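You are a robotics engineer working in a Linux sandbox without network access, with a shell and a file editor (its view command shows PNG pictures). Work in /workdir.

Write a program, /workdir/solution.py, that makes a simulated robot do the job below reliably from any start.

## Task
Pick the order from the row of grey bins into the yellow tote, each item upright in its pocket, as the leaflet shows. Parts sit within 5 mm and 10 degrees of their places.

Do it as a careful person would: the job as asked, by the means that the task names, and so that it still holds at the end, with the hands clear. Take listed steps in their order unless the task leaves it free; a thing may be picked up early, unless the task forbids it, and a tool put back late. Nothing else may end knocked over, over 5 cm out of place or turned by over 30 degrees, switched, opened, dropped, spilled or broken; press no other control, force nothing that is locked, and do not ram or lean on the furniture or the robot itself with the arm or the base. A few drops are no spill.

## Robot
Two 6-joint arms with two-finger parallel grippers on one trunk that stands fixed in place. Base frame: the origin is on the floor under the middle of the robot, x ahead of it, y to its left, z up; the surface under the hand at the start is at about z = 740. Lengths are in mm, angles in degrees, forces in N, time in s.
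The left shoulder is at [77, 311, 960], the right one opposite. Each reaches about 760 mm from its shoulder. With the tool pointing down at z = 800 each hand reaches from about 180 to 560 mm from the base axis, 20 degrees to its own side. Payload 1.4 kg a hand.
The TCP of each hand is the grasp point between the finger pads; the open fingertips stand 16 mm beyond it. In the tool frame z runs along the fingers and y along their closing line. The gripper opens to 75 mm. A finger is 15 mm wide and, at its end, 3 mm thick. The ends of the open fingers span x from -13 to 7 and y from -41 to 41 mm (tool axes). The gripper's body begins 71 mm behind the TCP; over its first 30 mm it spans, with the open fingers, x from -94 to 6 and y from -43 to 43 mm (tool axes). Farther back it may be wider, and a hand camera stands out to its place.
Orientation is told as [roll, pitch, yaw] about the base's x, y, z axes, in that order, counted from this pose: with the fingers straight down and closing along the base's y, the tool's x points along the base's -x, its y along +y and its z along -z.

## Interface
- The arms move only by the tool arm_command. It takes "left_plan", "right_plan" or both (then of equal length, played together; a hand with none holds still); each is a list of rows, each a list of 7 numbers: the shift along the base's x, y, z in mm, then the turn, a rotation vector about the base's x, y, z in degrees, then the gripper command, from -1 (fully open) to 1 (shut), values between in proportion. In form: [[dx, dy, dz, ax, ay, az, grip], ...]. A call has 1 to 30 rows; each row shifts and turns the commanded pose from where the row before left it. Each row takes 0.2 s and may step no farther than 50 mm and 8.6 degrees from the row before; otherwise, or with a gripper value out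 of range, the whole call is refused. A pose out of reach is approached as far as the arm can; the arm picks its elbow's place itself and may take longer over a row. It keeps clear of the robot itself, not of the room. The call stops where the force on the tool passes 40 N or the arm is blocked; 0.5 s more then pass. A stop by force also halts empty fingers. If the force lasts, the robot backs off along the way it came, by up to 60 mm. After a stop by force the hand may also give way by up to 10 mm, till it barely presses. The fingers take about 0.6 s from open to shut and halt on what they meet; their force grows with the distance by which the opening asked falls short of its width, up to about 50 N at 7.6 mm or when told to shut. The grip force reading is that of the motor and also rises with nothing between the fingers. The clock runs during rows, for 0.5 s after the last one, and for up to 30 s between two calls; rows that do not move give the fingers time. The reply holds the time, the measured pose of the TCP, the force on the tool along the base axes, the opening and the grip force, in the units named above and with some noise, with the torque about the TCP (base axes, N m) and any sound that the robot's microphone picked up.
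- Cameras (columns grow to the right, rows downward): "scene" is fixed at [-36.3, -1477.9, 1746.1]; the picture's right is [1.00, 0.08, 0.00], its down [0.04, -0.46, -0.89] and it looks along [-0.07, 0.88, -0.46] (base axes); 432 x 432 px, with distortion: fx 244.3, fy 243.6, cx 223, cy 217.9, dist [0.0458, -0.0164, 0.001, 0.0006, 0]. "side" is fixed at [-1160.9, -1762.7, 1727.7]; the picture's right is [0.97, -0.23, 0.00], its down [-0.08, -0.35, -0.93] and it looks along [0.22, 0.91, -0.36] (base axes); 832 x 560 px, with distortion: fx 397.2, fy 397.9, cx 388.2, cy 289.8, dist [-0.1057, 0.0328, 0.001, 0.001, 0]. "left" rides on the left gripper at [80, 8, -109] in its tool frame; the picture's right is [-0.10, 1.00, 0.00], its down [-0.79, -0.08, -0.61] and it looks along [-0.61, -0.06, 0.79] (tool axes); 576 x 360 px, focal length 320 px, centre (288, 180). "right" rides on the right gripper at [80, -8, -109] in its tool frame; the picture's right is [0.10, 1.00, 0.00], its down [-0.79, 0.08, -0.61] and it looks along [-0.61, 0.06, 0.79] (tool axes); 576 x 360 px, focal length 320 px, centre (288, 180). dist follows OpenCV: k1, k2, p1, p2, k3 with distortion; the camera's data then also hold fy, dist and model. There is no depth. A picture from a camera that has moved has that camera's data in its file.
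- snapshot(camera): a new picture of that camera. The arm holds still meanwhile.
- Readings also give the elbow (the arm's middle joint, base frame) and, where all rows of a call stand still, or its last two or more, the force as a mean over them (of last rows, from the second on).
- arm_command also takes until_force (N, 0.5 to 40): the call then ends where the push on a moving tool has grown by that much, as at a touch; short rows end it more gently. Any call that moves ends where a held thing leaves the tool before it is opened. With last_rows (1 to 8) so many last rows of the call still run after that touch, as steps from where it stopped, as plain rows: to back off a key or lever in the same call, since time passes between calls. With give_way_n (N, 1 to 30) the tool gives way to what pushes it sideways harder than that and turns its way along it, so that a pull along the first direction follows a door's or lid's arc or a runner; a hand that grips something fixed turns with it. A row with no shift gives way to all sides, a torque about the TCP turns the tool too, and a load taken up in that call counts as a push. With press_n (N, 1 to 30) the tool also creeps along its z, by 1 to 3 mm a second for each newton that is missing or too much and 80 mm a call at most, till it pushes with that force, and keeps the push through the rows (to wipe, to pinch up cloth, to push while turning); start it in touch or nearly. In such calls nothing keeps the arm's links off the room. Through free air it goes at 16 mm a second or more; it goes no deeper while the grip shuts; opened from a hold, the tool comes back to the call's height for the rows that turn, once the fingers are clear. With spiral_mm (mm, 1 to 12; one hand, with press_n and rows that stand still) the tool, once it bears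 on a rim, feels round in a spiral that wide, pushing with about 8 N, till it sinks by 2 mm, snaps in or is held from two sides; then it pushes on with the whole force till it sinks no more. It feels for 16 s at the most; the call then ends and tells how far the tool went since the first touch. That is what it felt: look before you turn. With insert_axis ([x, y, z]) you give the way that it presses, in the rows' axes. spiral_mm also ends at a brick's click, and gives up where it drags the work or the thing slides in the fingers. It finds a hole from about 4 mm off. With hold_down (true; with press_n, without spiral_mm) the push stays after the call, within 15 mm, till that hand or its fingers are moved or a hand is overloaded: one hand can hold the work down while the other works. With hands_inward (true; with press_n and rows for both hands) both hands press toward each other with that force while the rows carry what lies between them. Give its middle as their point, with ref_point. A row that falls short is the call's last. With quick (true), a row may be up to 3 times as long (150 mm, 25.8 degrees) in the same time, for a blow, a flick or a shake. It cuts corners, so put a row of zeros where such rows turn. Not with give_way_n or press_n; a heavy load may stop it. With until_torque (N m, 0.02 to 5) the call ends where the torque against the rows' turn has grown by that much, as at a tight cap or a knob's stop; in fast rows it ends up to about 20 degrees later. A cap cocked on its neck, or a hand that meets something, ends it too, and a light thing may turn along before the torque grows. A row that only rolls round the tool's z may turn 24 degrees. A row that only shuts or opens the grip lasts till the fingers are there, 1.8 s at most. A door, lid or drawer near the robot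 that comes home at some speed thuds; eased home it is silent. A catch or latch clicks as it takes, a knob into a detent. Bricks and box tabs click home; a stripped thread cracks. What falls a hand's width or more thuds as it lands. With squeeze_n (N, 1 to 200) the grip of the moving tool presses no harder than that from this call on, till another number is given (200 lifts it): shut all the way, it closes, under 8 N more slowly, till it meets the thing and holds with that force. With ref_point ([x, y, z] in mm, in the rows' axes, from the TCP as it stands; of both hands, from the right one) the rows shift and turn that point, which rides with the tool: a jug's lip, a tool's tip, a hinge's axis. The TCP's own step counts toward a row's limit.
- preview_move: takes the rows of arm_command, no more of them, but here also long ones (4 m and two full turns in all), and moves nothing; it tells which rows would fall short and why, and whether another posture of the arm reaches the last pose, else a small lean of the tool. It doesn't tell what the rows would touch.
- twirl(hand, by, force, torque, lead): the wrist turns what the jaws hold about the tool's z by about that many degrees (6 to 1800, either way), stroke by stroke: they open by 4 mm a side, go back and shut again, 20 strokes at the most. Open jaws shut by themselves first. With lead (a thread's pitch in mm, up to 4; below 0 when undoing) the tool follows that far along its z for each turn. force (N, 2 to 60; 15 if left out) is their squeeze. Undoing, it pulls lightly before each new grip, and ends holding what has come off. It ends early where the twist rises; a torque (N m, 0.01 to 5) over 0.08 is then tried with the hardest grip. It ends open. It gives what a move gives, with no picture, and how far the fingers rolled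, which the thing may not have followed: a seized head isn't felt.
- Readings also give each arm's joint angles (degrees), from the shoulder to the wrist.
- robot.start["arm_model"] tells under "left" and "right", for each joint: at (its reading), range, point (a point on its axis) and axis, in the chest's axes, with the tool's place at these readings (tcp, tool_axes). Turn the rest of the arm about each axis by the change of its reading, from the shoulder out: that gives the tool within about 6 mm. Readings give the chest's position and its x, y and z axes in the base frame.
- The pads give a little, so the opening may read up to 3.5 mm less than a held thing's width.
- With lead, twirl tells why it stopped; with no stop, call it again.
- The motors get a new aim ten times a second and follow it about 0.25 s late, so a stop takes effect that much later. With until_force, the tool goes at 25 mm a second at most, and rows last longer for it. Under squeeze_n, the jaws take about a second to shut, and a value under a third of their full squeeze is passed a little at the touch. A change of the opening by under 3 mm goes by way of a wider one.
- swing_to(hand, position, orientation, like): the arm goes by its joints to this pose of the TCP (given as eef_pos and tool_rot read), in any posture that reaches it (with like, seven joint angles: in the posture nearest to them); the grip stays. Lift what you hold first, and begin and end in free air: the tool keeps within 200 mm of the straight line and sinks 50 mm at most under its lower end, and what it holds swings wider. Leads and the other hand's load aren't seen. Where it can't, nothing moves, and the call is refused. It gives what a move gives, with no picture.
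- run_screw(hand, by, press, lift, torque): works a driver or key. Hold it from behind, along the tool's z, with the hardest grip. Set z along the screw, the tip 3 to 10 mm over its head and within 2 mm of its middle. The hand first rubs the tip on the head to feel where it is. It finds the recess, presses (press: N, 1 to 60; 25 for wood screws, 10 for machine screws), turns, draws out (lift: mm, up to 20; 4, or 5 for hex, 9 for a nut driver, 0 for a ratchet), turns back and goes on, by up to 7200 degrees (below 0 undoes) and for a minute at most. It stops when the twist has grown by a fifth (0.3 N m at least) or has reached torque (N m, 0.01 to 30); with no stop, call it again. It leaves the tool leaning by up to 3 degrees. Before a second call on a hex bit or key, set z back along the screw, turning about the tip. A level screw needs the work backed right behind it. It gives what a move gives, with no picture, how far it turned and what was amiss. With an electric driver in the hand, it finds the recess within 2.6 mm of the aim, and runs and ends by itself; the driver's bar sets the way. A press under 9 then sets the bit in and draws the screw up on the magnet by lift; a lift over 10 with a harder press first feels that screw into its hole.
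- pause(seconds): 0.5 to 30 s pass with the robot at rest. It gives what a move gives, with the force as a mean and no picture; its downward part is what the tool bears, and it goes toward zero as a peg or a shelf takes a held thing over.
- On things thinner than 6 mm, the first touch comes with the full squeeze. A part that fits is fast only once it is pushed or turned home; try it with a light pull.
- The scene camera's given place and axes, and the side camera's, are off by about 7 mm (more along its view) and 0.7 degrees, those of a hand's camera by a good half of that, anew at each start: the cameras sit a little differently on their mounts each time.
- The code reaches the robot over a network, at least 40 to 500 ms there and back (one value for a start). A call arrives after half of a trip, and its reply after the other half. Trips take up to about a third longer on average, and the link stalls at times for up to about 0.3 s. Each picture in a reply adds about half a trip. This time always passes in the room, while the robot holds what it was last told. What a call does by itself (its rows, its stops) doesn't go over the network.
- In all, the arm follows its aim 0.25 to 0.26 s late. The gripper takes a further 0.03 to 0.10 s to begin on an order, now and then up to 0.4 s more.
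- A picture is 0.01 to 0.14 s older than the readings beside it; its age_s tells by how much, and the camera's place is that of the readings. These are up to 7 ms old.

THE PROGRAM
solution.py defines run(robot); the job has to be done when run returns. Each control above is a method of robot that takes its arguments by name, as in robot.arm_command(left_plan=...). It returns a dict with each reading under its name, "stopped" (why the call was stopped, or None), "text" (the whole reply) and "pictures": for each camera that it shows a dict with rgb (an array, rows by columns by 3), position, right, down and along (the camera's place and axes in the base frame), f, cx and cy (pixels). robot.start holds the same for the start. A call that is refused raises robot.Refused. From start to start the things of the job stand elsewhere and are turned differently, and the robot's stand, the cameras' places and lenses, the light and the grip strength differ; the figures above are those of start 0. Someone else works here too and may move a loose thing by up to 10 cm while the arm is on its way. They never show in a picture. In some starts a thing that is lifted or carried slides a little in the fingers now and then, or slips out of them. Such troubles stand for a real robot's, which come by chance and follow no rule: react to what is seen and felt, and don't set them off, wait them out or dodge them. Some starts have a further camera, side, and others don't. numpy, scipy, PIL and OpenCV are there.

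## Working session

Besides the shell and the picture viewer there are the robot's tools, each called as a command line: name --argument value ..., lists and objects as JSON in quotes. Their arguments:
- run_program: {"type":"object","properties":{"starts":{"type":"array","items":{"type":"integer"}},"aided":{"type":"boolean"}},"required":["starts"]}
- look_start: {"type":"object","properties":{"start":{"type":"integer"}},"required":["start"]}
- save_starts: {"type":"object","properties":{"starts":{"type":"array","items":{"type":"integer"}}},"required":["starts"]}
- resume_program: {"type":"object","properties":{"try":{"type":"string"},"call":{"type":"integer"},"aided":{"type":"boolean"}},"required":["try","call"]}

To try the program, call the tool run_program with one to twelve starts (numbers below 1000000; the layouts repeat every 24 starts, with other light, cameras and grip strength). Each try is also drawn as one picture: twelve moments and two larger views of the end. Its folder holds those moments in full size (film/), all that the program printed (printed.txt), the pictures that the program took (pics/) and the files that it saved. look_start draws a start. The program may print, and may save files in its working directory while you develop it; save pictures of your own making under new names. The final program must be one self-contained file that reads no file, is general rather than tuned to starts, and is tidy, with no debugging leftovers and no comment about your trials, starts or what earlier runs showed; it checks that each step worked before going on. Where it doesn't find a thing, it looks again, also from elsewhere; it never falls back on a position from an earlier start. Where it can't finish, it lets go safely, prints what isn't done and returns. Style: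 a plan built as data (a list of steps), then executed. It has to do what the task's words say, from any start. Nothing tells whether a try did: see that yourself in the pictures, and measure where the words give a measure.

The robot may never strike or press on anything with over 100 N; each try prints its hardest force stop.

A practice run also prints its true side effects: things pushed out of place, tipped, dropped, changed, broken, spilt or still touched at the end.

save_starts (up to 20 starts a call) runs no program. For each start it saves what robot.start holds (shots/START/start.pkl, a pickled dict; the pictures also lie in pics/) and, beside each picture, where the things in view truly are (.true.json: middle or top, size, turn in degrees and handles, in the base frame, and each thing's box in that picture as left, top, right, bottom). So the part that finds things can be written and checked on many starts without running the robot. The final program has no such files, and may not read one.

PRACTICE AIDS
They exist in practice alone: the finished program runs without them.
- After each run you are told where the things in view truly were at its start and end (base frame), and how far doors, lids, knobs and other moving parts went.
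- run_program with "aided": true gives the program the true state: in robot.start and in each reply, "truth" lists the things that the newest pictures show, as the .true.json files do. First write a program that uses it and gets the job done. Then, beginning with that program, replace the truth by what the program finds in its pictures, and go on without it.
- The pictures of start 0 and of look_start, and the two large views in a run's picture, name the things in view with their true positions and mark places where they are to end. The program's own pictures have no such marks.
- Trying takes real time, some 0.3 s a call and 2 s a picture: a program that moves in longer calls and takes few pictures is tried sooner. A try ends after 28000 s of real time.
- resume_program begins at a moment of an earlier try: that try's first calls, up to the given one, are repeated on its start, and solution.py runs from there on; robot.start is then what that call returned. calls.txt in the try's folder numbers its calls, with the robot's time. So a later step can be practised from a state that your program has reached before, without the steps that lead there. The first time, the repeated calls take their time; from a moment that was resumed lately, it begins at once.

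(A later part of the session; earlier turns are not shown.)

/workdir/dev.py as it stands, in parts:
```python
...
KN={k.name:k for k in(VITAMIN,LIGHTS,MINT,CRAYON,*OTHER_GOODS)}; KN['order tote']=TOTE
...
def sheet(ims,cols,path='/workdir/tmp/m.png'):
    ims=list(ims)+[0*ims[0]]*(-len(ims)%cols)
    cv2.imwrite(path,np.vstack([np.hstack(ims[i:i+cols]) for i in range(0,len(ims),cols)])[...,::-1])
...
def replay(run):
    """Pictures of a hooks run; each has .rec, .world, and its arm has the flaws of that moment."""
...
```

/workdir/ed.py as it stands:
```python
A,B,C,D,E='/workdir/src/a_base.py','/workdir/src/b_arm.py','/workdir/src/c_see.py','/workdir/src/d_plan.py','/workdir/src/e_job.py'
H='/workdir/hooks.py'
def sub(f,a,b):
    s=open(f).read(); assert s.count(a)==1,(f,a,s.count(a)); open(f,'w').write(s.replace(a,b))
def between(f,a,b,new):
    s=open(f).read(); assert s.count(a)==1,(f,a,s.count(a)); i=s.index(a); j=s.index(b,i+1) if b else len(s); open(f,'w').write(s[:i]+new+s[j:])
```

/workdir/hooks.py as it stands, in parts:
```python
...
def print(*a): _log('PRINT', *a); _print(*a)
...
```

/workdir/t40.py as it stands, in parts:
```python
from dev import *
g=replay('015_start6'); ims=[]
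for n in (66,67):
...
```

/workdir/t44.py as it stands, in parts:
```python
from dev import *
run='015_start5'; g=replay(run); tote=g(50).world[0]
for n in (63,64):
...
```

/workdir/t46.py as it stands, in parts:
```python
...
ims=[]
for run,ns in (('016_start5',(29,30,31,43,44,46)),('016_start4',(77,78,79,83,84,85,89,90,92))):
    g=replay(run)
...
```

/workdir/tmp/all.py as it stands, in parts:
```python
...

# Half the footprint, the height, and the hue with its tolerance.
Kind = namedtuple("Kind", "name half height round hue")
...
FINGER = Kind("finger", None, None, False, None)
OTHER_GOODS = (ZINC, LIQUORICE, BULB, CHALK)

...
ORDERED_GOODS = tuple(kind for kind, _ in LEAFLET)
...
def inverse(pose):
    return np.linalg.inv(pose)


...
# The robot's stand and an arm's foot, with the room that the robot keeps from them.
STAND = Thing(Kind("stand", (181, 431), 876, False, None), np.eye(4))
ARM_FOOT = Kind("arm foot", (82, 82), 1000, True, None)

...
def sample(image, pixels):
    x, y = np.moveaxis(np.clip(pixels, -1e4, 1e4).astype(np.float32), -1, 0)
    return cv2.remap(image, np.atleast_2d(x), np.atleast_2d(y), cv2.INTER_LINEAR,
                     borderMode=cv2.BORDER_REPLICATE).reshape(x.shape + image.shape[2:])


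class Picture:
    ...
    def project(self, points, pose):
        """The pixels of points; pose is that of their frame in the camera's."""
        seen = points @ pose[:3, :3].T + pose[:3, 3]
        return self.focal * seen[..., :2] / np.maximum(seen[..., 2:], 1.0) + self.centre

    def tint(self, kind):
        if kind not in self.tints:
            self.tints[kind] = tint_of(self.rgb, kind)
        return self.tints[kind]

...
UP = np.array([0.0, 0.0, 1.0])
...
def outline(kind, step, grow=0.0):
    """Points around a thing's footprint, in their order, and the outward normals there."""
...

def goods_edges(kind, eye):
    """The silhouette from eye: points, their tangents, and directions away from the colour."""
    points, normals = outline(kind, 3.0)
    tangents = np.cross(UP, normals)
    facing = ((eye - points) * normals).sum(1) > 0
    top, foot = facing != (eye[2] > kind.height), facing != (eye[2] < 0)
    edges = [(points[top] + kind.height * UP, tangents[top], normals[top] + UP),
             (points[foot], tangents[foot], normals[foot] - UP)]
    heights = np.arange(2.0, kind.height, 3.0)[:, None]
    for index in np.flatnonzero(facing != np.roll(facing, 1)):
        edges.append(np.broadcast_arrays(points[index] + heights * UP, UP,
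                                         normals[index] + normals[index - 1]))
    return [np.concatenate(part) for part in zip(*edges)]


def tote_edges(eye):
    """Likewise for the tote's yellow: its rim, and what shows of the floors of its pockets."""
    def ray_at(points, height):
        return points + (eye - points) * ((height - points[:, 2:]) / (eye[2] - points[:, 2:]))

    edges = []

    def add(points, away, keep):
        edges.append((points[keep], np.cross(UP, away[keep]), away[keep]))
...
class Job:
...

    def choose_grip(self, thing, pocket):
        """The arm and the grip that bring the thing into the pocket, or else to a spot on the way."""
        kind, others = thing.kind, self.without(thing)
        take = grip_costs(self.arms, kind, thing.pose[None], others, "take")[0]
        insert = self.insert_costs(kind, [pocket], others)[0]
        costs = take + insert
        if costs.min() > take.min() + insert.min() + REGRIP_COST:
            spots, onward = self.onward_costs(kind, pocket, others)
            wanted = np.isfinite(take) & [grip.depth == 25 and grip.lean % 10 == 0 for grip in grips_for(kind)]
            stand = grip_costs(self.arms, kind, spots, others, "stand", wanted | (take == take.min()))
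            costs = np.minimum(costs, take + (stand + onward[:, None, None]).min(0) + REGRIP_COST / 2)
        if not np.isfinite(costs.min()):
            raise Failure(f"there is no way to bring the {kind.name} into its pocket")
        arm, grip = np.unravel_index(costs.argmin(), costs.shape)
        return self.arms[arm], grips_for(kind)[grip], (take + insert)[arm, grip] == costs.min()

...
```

View /workdir/tmp/m.png

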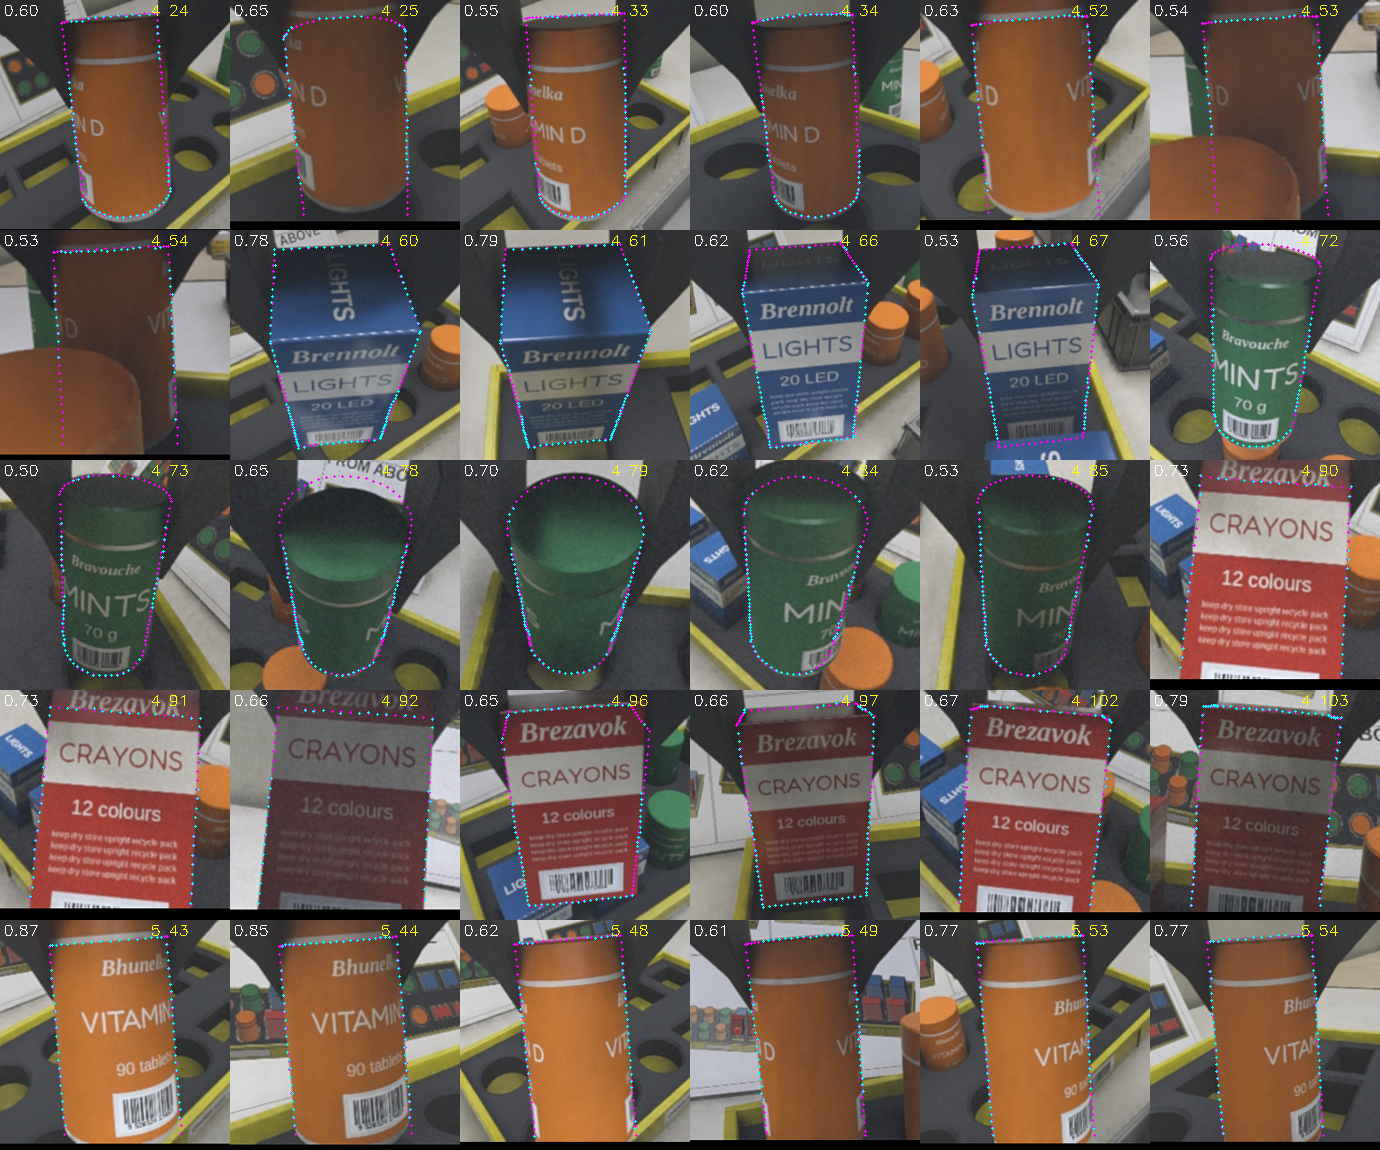

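```bash
cd /workdir && cat > t48.py <<'EOF'
from dev import *
# unwrap textures of standing things at aim pictures (fit pose known)
rows={k.name:[] for k in ORDERED_GOODS}; prof={k.name:[] for k in ORDERED_GOODS}
for run in ['016_start4','015_start3','015_start6','015_start10','015_start13','015_start21','015_start5']:
    g=replay(run)
    for r in g.d['rec']:
        for who,name,b,a,m,held,pk in r['fits']:
            if name in rows and not held and not pk and m>0.75 and len(prof[name])<14:
                p=g(r['n']); kind=KN[name]; v=inverse(p.camera)@a; eye=inverse(v)[:3,3]
                if eye[2]>140: continue
                pts,nr=outline(kind,0.5); d=eye-pts; c=(d*nr).sum(1)/np.linalg.norm(d[:,:2],axis=1); pts=pts[c>0.4]
                hs=np.arange(kind.height+4,-4,-0.5); P=pts[None]+hs[:,None,None]*UP
                px=p.project(P,v); im=sample(p.rgb,px); t=sample(p.tint(kind),px)
                rows[name].append(cv2.resize(np.clip(im*1.5,0,255).astype('u1'),(96,200))); 
                t=np.median(t,1); prof[name].append(t/np.quantile(t[:70],0.9))
for n,ps in prof.items():
    m=np.median(ps,0); hs=np.arange(KN[n].height+4,-4,-0.5); s=np.flatnonzero(np.diff(m>0.45))
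    print(n,len(ps),[(hs[i]-.25) for i in s])
ims=[]
for n in rows: ims+=rows[n]+[np.zeros((200,96,3),'u1')]*(14-len(rows[n]))
sheet(ims,14)
EOF
time python3 t48.py
```

```text
vitamin jar 14 [np.float64(72.25), np.float64(69.75)]
fairy light box 4 [np.float64(74.25)]
mint tin 8 [np.float64(72.75), np.float64(70.25)]
crayon box 5 [np.float64(75.75)]
real	0m1.958s
user	0m1.855s
sys	0m0.103s
```

View /workdir/tmp/m.png

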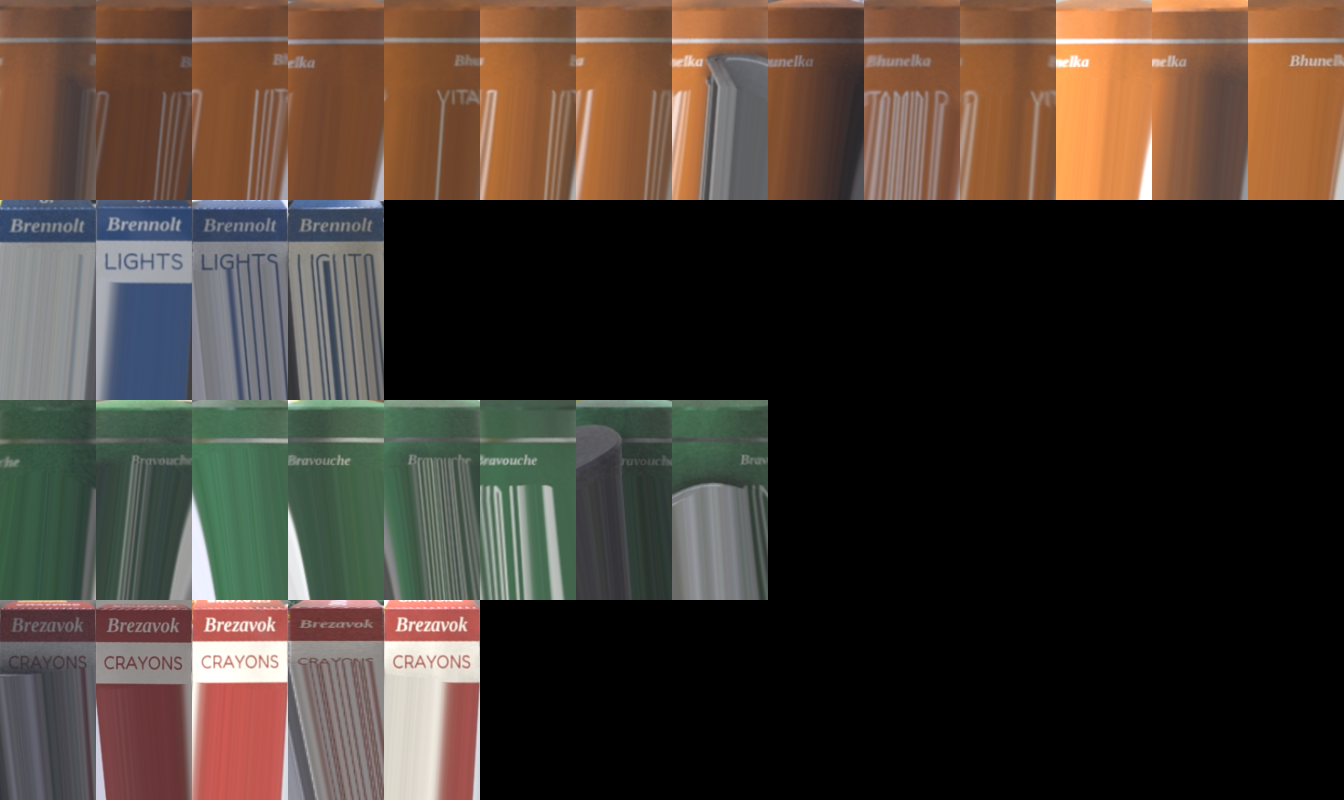

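```bash
cd /workdir && cp -r src old/src_020 && python3 - <<'EOF'
from ed import *
between(A,'# Half the footprint, the height','OTHER_GOODS =','''# Half the footprint, the height, the hue with its tolerance, and the heights that have this hue.
Kind = namedtuple("Kind", "name half height round hue bands", defaults=(None, None))

CAN_BANDS = ((2.5, 69.9), (72.4, 86))
VITAMIN = Kind("vitamin jar", (22, 22), 86, True, (27, 6), CAN_BANDS)
LIGHTS = Kind("fairy light box", (22, 22), 90, False, (214, 12), ((0, 53.3), (74.2, 90)))
MINT = Kind("mint tin", (22, 22), 86, True, (138, 18), CAN_BANDS)
CRAYON = Kind("crayon box", (26, 14), 92, False, (4, 8), ((0, 54.5), (75.7, 92)))
ZINC = Kind("zinc jar", (22, 22), 86, True, (266, 15), CAN_BANDS)
LIQUORICE = Kind("liquorice tin", (22, 22), 86, True)
BULB = Kind("bulb box", (21, 21), 78, False)
CHALK = Kind("chalk box", (25, 13), 84, False, (45, 6), ((0, 49.7), (69.1, 84)))
BIN = Kind("bin", (97, 72), 65, False)
TOTE = Kind("tote", (179.1, 92.9), 43.4, False, (57, 9))
FINGER = Kind("finger", None, None, False)
''')
between(C,'def goods_edges','def tote_edges','''def goods_edges(kind, eye):
    """Where the colour ends, seen from eye: points, their tangents, and directions away from it."""
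    points, normals = outline(kind, 3.0)
    tangents = np.cross(UP, normals)
    ahead = ((eye - points) * normals).sum(1)
    facing = ahead > 0
    top = facing != (eye[2] > kind.height)
    edges = [(points[top] + kind.height * UP, tangents[top], normals[top] + UP)]
    (foot, below), (above, _) = kind.bands
    for height, away in ((foot, -UP), (below, UP), (above, -UP)):
        plain = ahead > 0.3 * (height != foot) * np.linalg.norm(eye - points - height * UP, axis=1)
        edges.append(np.broadcast_arrays(points[plain] + height * UP, tangents[plain], away))
    heights = np.concatenate([np.arange(low + 2.0, high, 3.0) for low, high in kind.bands])[:, None]
    for index in np.flatnonzero(facing != np.roll(facing, 1)):
        edges.append(np.broadcast_arrays(points[index] + heights * UP, UP,
                                         normals[index] + normals[index - 1]))
    return [np.concatenate(part) for part in zip(*edges)]


''')
sub(B,'876, False, None)','876, False)'); sub(B,'1000, True, None)','1000, True)')
EOF
python3 t47.py 016_start4 015_start5 016_start5
```

```text
164 24 vit lean 40 tilt 21 | m0 0.77 | m0.76 foot   1.7 z   0.5 pitch  -0.1 | 
164 25 vit lean 40 tilt  0 | m0 0.72 | m0.71 foot   1.7 z   0.2 pitch   0.6 | m0.73 foot   1.7 z   0.2 pitch   0.6
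164 33 vit lean 35 tilt 18 | m0 0.75 | m0.73 foot   1.7 z   0.9 pitch  -0.6 | 
164 34 vit lean 35 tilt  0 | m0 0.73 | m0.73 foot   2.1 z   0.5 pitch  -0.2 | 
164 52 vit lean 45 tilt 26 | m0 0.73 | m0.73 foot   2.5 z  -0.6 pitch  -0.9 | 
164 53 vit lean 45 tilt  0 | m0 0.48 | m0.48 foot   2.3 z  -1.0 pitch  -0.1 | 
164 54 vit lean 45 tilt  0 | m0 0.41 | m0.40 foot   2.7 z  -1.0 pitch  -0.2 | m0.42 foot -22.7 z -19.6 pitch  23.9
164 60 fai lean 0 tilt 10 | m0 0.84 | m0.85 foot  -0.3 z   1.3 pitch  -0.1 | 
164 61 fai lean 0 tilt  0 | m0 0.82 | m0.80 foot  -0.5 z   1.4 pitch   0.0 | 
164 66 fai lean 20 tilt  8 | m0 0.74 | m0.75 foot   2.9 z  -0.9 pitch   0.5 | 
164 67 fai lean 20 tilt  0 | m0 0.66 | m0.67 foot   3.3 z  -0.6 pitch  -0.0 | 
164 72 min lean 25 tilt 15 | m0 0.63 | m0.65 foot   0.8 z   2.1 pitch  -0.9 | 
164 73 min lean 25 tilt  0 | m0 0.62 | m0.63 foot  -0.4 z   3.0 pitch  -1.2 | 
164 78 min lean 0 tilt 10 | m0 0.70 | m0.71 foot   3.2 z  -0.7 pitch  -0.5 | 
164 79 min lean 0 tilt  0 | m0 0.70 | m0.69 foot   2.0 z   0.5 pitch  -0.2 | 
164 84 min lean 15 tilt  5 | m0 0.64 | m0.61 foot   2.4 z  -0.4 pitch  -0.5 | 
164 85 min lean 15 tilt  0 | m0 0.61 | m0.59 foot   4.4 z  -4.2 pitch   0.7 | 
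164 90 cra lean 60 tilt 44 | m0 0.89 | m0.89 foot   0.5 z  -0.0 pitch   0.9 | m0.90 foot   0.4 z  -0.1 pitch   1.0
164 91 cra lean 60 tilt 44 | m0 0.94 | m0.94 foot  -0.1 z  -0.2 pitch   1.4 | m0.95 foot  -0.3 z  -0.2 pitch   1.6
164 92 cra lean 60 tilt  0 | m0 0.78 | m0.78 foot   2.5 z   0.5 pitch  -1.4 | m0.79 foot   2.6 z   0.5 pitch  -1.4
164 96 cra lean 30 tilt 16 | m0 0.72 | m0.72 foot   1.5 z  -1.0 pitch   0.8 | m0.75 foot   1.5 z  -1.0 pitch   0.8
164 97 cra lean 30 tilt  0 | m0 0.78 | m0.78 foot   1.7 z  -1.3 pitch   0.8 | m0.79 foot   1.7 z  -1.3 pitch   0.8
164 102 cra lean 45 tilt 30 | m0 0.83 | m0.80 foot   0.3 z  -0.9 pitch   2.2 | m0.81 foot   0.3 z  -1.0 pitch   2.2
164 103 cra lean 45 tilt  0 | m0 0.91 | m0.92 foot   1.8 z  -1.1 pitch   1.8 | 
155 43 vit lean 50 tilt 28 | m0 0.78 | m0.77 foot  -2.2 z  -1.3 pitch   1.1 | m0.79 foot  -2.1 z  -1.4 pitch   1.2
155 44 vit lean 50 tilt  1 | m0 0.71 | m0.72 foot   0.8 z  -0.2 pitch  -2.1 | 
155 48 vit lean 45 tilt 23 | m0 0.75 | m0.77 foot  -3.8 z  -1.8 pitch   2.1 | 
155 49 vit lean 45 tilt  1 | m0 0.75 | m0.74 foot  -1.7 z  -1.7 pitch   1.3 | m0.74 foot  -1.9 z  -1.7 pitch   1.4
155 53 vit lean 45 tilt 23 | m0 0.81 | m0.81 foot  -1.4 z  -1.9 pitch   0.1 | m0.82 foot  -1.5 z  -1.9 pitch   0.1
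155 54 vit lean 45 tilt  1 | m0 0.83 | m0.83 foot  -1.4 z  -2.1 pitch   0.4 | m0.84 foot  -1.5 z  -2.1 pitch   0.4
155 58 fai lean 35 tilt 20 | m0 0.28 | m0.50 foot   9.2 z  -3.2 pitch  -7.2 | m0.91 foot  13.7 z -15.8 pitch -10.2
155 59 fai lean 35 tilt  9 | m0 0.23 | m0.25 foot   8.7 z   4.6 pitch  -4.7 | m0.93 foot  14.3 z -15.7 pitch -10.6
155 62 fai lean 40 tilt 23 | m0 0.18 | m0.25 foot   4.5 z   5.9 pitch  -5.4 | m0.62 foot  13.3 z -24.9 pitch  -5.2
155 63 fai lean 40 tilt  1 | m0 0.11 | m0.12 foot  -4.7 z   3.7 pitch   0.5 | m0.63 foot   2.9 z -28.3 pitch   1.0
155 64 fai lean 40 tilt  2 | m0 0.12 | m0.18 foot   5.1 z  -4.6 pitch  -3.7 | m0.52 foot -11.0 z -20.0 pitch  11.8
165 24 vit lean 50 tilt 26 | m0 0.81 | m0.81 foot  -3.9 z  -2.6 pitch   2.0 | m0.81 foot  -3.9 z  -2.6 pitch   2.0
165 25 vit lean 50 tilt  0 | m0 0.80 | m0.79 foot  -0.5 z  -1.5 pitch  -1.3 | 
165 30 vit lean 45 tilt 26 | m0 0.84 | m0.84 foot  -7.6 z  -3.9 pitch   2.9 | m0.85 foot  -7.5 z  -3.9 pitch   2.9
165 31 vit lean 45 tilt 26 | m0 0.91 | m0.90 foot  -7.9 z  -3.9 pitch   3.0 | m0.91 foot  -7.9 z  -3.9 pitch   3.0
165 32 vit lean 45 tilt 10 | m0 0.77 | m0.77 foot  -5.7 z  -4.1 pitch   2.4 | 
165 36 vit lean 45 tilt 25 | m0 0.83 | m0.81 foot   1.0 z  -1.3 pitch  -1.6 | m0.82 foot   1.0 z  -1.3 pitch  -1.6
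165 37 vit lean 45 tilt  0 | m0 0.78 | m0.77 foot   1.1 z  -1.5 pitch  -1.3 | 
165 44 vit lean 45 tilt 23 | m0 0.84 | m0.80 foot  -2.9 z  -2.5 pitch  -0.7 | m0.82 foot  -2.1 z  -2.6 pitch  -0.7
165 45 vit lean 45 tilt  7 | m0 0.81 | m0.81 foot  -1.6 z  -2.5 pitch  -1.1 | m0.81 foot  -1.6 z  -2.5 pitch  -1.1
165 46 vit lean 45 tilt 10 | m0 0.40 | m0.75 foot  -1.3 z  -2.7 pitch  -0.9 | 
```

View /workdir/tmp/m.png

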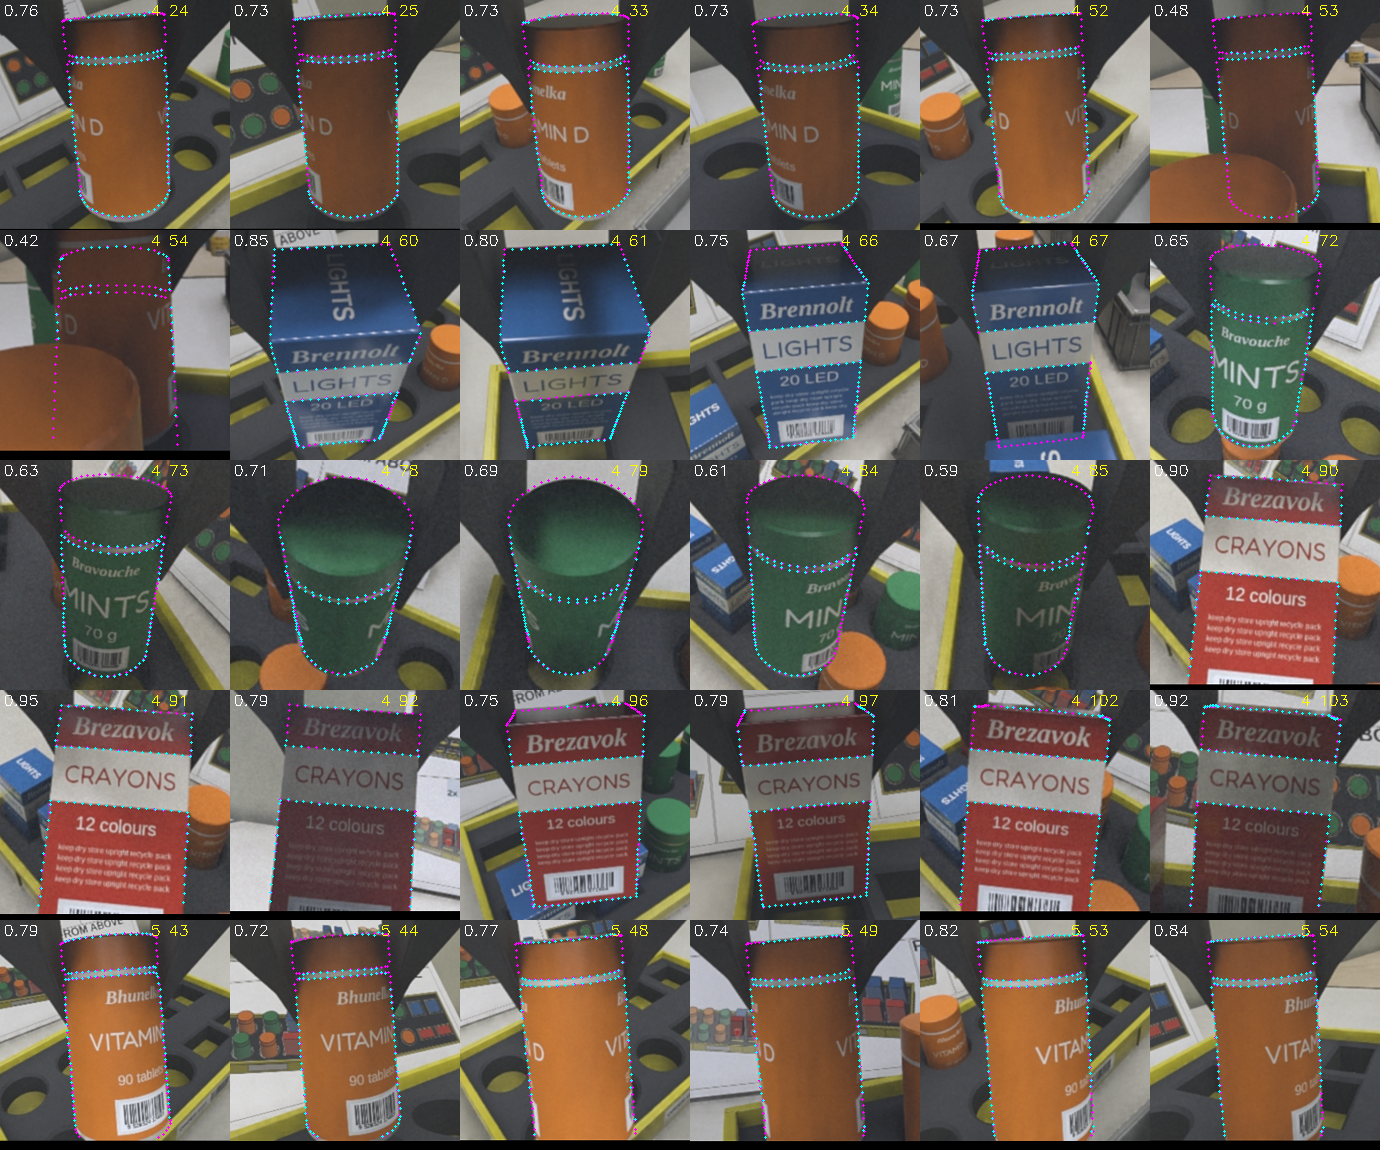

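```bash
cd /workdir; for r in 016_start4 016_start5 015_start10 015_start13; do echo $r; grep -h "trace find_tote\|trace lower_into\|trace insert\|choose_grip" runs/$r/log.txt | sed -E 's/  +/ /g; s/^\[[ 0-9]*\] //; s/trace //; s/ cpu.*//; s/Grip//; s/tote match/m/; s/ at \[.*//; s/pic //' | awk '{printf "%s%s", (/choose/?"\n":" | "), $0}' | sed -E 's/choose_grip //; s/depth=[0-9]+, quarter=[0-9]+\) True//; s/change //g; s/ -?0\.[0-9]? -?0\.[0-9]? (-?[0-9.]+)\]/ \1]/g' | cut -c1-200; echo; done
```

```text
016_start4

(0, -1) left (lean=40,  | find_tote 24 m 0.97 n 236 [ 1.1 -0.3 -0.5 0.1] | lower_into 25 m 0.95 n 95 [-1.6 1. 0.6 -0.1]
(-1, 1) left (lean=35, 
(-1, 1) left (lean=35,  | find_tote 33 m 0.99 n 187 [-0.1 0.3 -0.4 -0.2 -0. -0. ] | lower_into 34 m 0.95 n 97 [-1.9 1.5 0.7 0.1 -0. -0. ] | find_tote 48 m 0.99 n 306 [ 0.2 -0.8 -0.5 -0.2 0.1 -0. ]
(-2, 1) left (lean=45,  | find_tote 52 m 0.98 n 129 [-0.3 0.8 -0.3 0.1] | lower_into 53 m 1.00 n 59 [-3.2 2.5 0.8 -0.4] | lower_into 54 m 0.97 n 39 [-0.3 -0.1 0.1 -0. -0. 0. ]
(2, 1) left (lean=0,  | find_tote 60 m 0.98 n 209 [-0.6 -0.3 -0.7 -0.2] | lower_into 61 m 0.88 n 108 [-2.4 -0.9 0.6 -0.1]
(1, 1) left (lean=20,  | find_tote 66 m 0.95 n 150 [-0.1 -0.4 0.1 0.1] | lower_into 67 m 0.97 n 75 [-1.6 -0.1 -0.6 -0.1]
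(-1, -1) right (lean=25,  | find_tote 72 m 0.97 n 199 [-0.3 -0.2 -0.6 -0.1] | lower_into 73 m 0.89 n 67 [-0.4 -1.8 -0.5 -0.2]
(-2, -1) right (lean=0,  | find_tote 78 m 0.99 n 218 [ 0.6 0.4 -0.5 0.1] | lower_into 79 m 0.87 n 55 [ 0.8 -3.1 0.6 -0.5]
(0, 1) right (lean=15,  | find_tote 84 m 0.91 n 80 [ 1.6 1.2 -0.4 0.1] | lower_into 85 m 0.76 n 62 [-0.8 -1.2 0.3 -0.2]
(2, -1) right (lean=60,  | find_tote 90 m 0.58 n 43 [-3.2 -1.2 0.1 -0.2] | find_tote 90 m 0.60 n 46 [ 1.9 -0.7 0.1 0.3]
(2, -1) left (lean=30,  | find_tote 96 m 0.98 n 139 [-2.2 -0.7 -0.5 -0.2] | lower_into 97 m 0.95 n 77 [ 0.6 -0.9 0.1 0.3]
(1, -1) right (lean=45,  | find_tote 102 m 0.98 n 62 [-1.6 -0.8 0.3 -0. -0. 0. ] | lower_into 103 m 0.00 n 0 [-0. 0. 0. -0.]

016_start5

(-1, 1) left (lean=50,  | find_tote 24 m 0.96 n 211 [-0.2 -1.9 -1.1 0.2] | lower_into 25 m 0.97 n 99 [-1. 0.4 -0.6 0.2]
(-2, 1) left (lean=45,  | find_tote 30 m 0.23 n 52 [-35.6 -10.3 -0.9 1.7] | find_tote 30 m 0.31 n 64 [28.3 -4.1 0. -1.7]
(-2, 1) left (lean=45,  | find_tote 36 m 0.95 n 228 [ 0.2 2.1 -0.9 0.1] | lower_into 37 m 0.97 n 68 [ 0.1 -1.9 -1.6 0.1]
(0, -1) left (lean=45, 
(0, -1) left (lean=45,  | find_tote 44 m 0.83 n 104 [-0.6 -2.4 -1.6 0. 0.2 0. ] | lower_into 46 m 0.99 n 117 [ 2. -1.4 -1.1 -0.5]

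015_start10

(0, -1) left (lean=50,  | find_tote 23 m 0.96 n 261 [-0.1 -0.3 0.7 0.1] | insert 24 m 1.00 n 90 [ 0.6 0.6 -0.2 -0.1] | insert 25 m 1.00 n 108 [ 0.6 -0. 1.2 0.1]
(0, -1) left (lean=50,  | find_tote 29 m 0.96 n 263 [-0.6 0.8 -0.2 -0.1] | insert 30 m 1.00 n 89 [-0.4 1. 0.4 -0.2] | insert 31 m 0.95 n 106 [ 0. -0.6 1.6 0.1]
(-2, 1) left (lean=50,  | find_tote 35 m 0.95 n 157 [ 1.4 -0.6 -0.1 0.2] | insert 36 m 1.00 n 65 [-4.3 1.9 0.9 -0.3]
(-1, 1) left (lean=60,  | find_tote 40 m 0.72 n 178 [-0.7 0.8 -0.4 -0.1] | insert 41 m 0.98 n 50 [-0.2 0.3 0.7 -0. 0. -0. ]
(1, 1) left (lean=30,  | find_tote 45 m 0.92 n 194 [-1. 0.1 -0.4 -0.2] | insert 46 m 0.91 n 148 [ 0.9 -0.9 -0. 0.2]
(2, 1) left (lean=20,  | find_tote 50 m 0.91 n 202 [-0.6 0.6 -0.7 -0.1] | insert 51 m 0.80 n 102 [ 0.6 -1. 0.7 -0.1 -0.1 -0. ]
(-2, -1) right (lean=45,  | find_tote 55 m 0.98 n 191 [ 1.4 -1.3 -0. 0.2] | insert 56 m 0.93 n 63 [ 0.3 0.5 -0.4 0.1]
(-1, -1) right (lean=50,  | find_tote 60 m 0.93 n 148 [ 1.7 1.3 -0.5 0.2] | insert 61 m 1.00 n 27 [-0. -0.8 1.1 -0.1]
(0, 1) left (lean=30, 
(0, 1) left (lean=30,  | find_tote 66 m 0.86 n 125 [-2.7 -0. -0.6 -0.3] | insert 67 m 0.88 n 66 [-2.3 -1.1 1.1 -0.2]
(1, -1) right (lean=20, depth=25, quarter=0) False
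(1, -1) left (lean=45,  | find_tote 74 m 0.88 n 140 [ 1.8 -1.5 -0.4 0.2] | insert 75 m 1.00 n 43 [ 1.1 -0. 0.9 -0. -0. 0. ]
(2, -1) right (lean=5, depth=18, quarter=0) False
(2, -1) left (lean=40,  | find_tote 82 m 0.83 n 119 [-1. 0.3 -0.2 -0.2] | insert 83 m 0.90 n 19 [ 1.1 -1. 1.1 0.1]

015_start13

(0, -1) left (lean=50,  | find_tote 23 m 0.94 n 266 [ 0.6 -0.3 0.3 0.1] | insert 24 m 1.00 n 94 [-0.1 0.9 0.7 -0.1] | insert 25 m 0.95 n 101 [-1.1 1.1 2.5 -0.1]
(-1, 1) left (lean=45,  | find_tote 29 m 0.93 n 201 [ 0.8 -0.2 0.1 -0.2 -0.1 0. ] | insert 30 m 0.98 n 83 [-2.1 1.2 1.5 -0.1] | insert 31 m 0.89 n 85 [-2.6 1.8 2.1 -0.1]
(-2, 1) left (lean=55,  | find_tote 35 m 0.95 n 150 [-0.9 -0.5 0.4 -0.1] | insert 36 m 0.00 n 0 [ 0. -0. 0. -0.] | insert 37 m 0.81 n 21 [-1.7 1.1 1.5 0.1]
(2, 1) left (lean=25,  | find_tote 41 m 0.89 n 187 [-0.5 0.5 -0.2 -0.1 -0.1 0. ] | insert 42 m 0.86 n 116 [ 0.4 -1. 0.8 0. 0.1 0. ]
(1, 1) left (lean=35,  | find_tote 46 m 0.87 n 157 [ 1.3 -0.2 -0.3 0.1] | insert 47 m 0.87 n 71 [-2.3 0.5 0.5 -0.1]
(-1, -1) right (lean=40,  | find_tote 51 m 0.89 n 203 [-1.9 0.7 0.5 -0.1] | insert 52 m 1.00 n 95 [-0.9 -1.7 -0.1 -0.2]
(-2, -1) right (lean=35,  | find_tote 56 m 0.92 n 224 [ 1.6 0.3 0.7 0.2] | insert 57 m 0.80 n 52 [-0.2 0.2 -0.1 0. 0. 0. ]
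(0, 1) right (lean=40,  | find_tote 61 m 0.68 n 76 [-0.2 0.5 0.1 -0. -0.1 -0. ] | find_tote 61 m 0.84 n 76 [-0. -4.5 0.1 1.2] | insert 62 m 0.92 n 66 [ 0.2 -0.2 0. 0.1 -0.1 0. ]
(2, -1) left (lean=60,  | find_tote 66 m 0.80 n 107 [-0.9 -1.3 0.3 -0.1] | insert 67 m 0.00 n 0 [ 0. 0. -0. -0.]
(1, -1) right (lean=60,  | find_tote 71 m 0.75 n 68 [-1.3 0.6 0.2 -0.1] | insert 72 m 0.00 n 0 [ 0. -0. 0. 0.]
```

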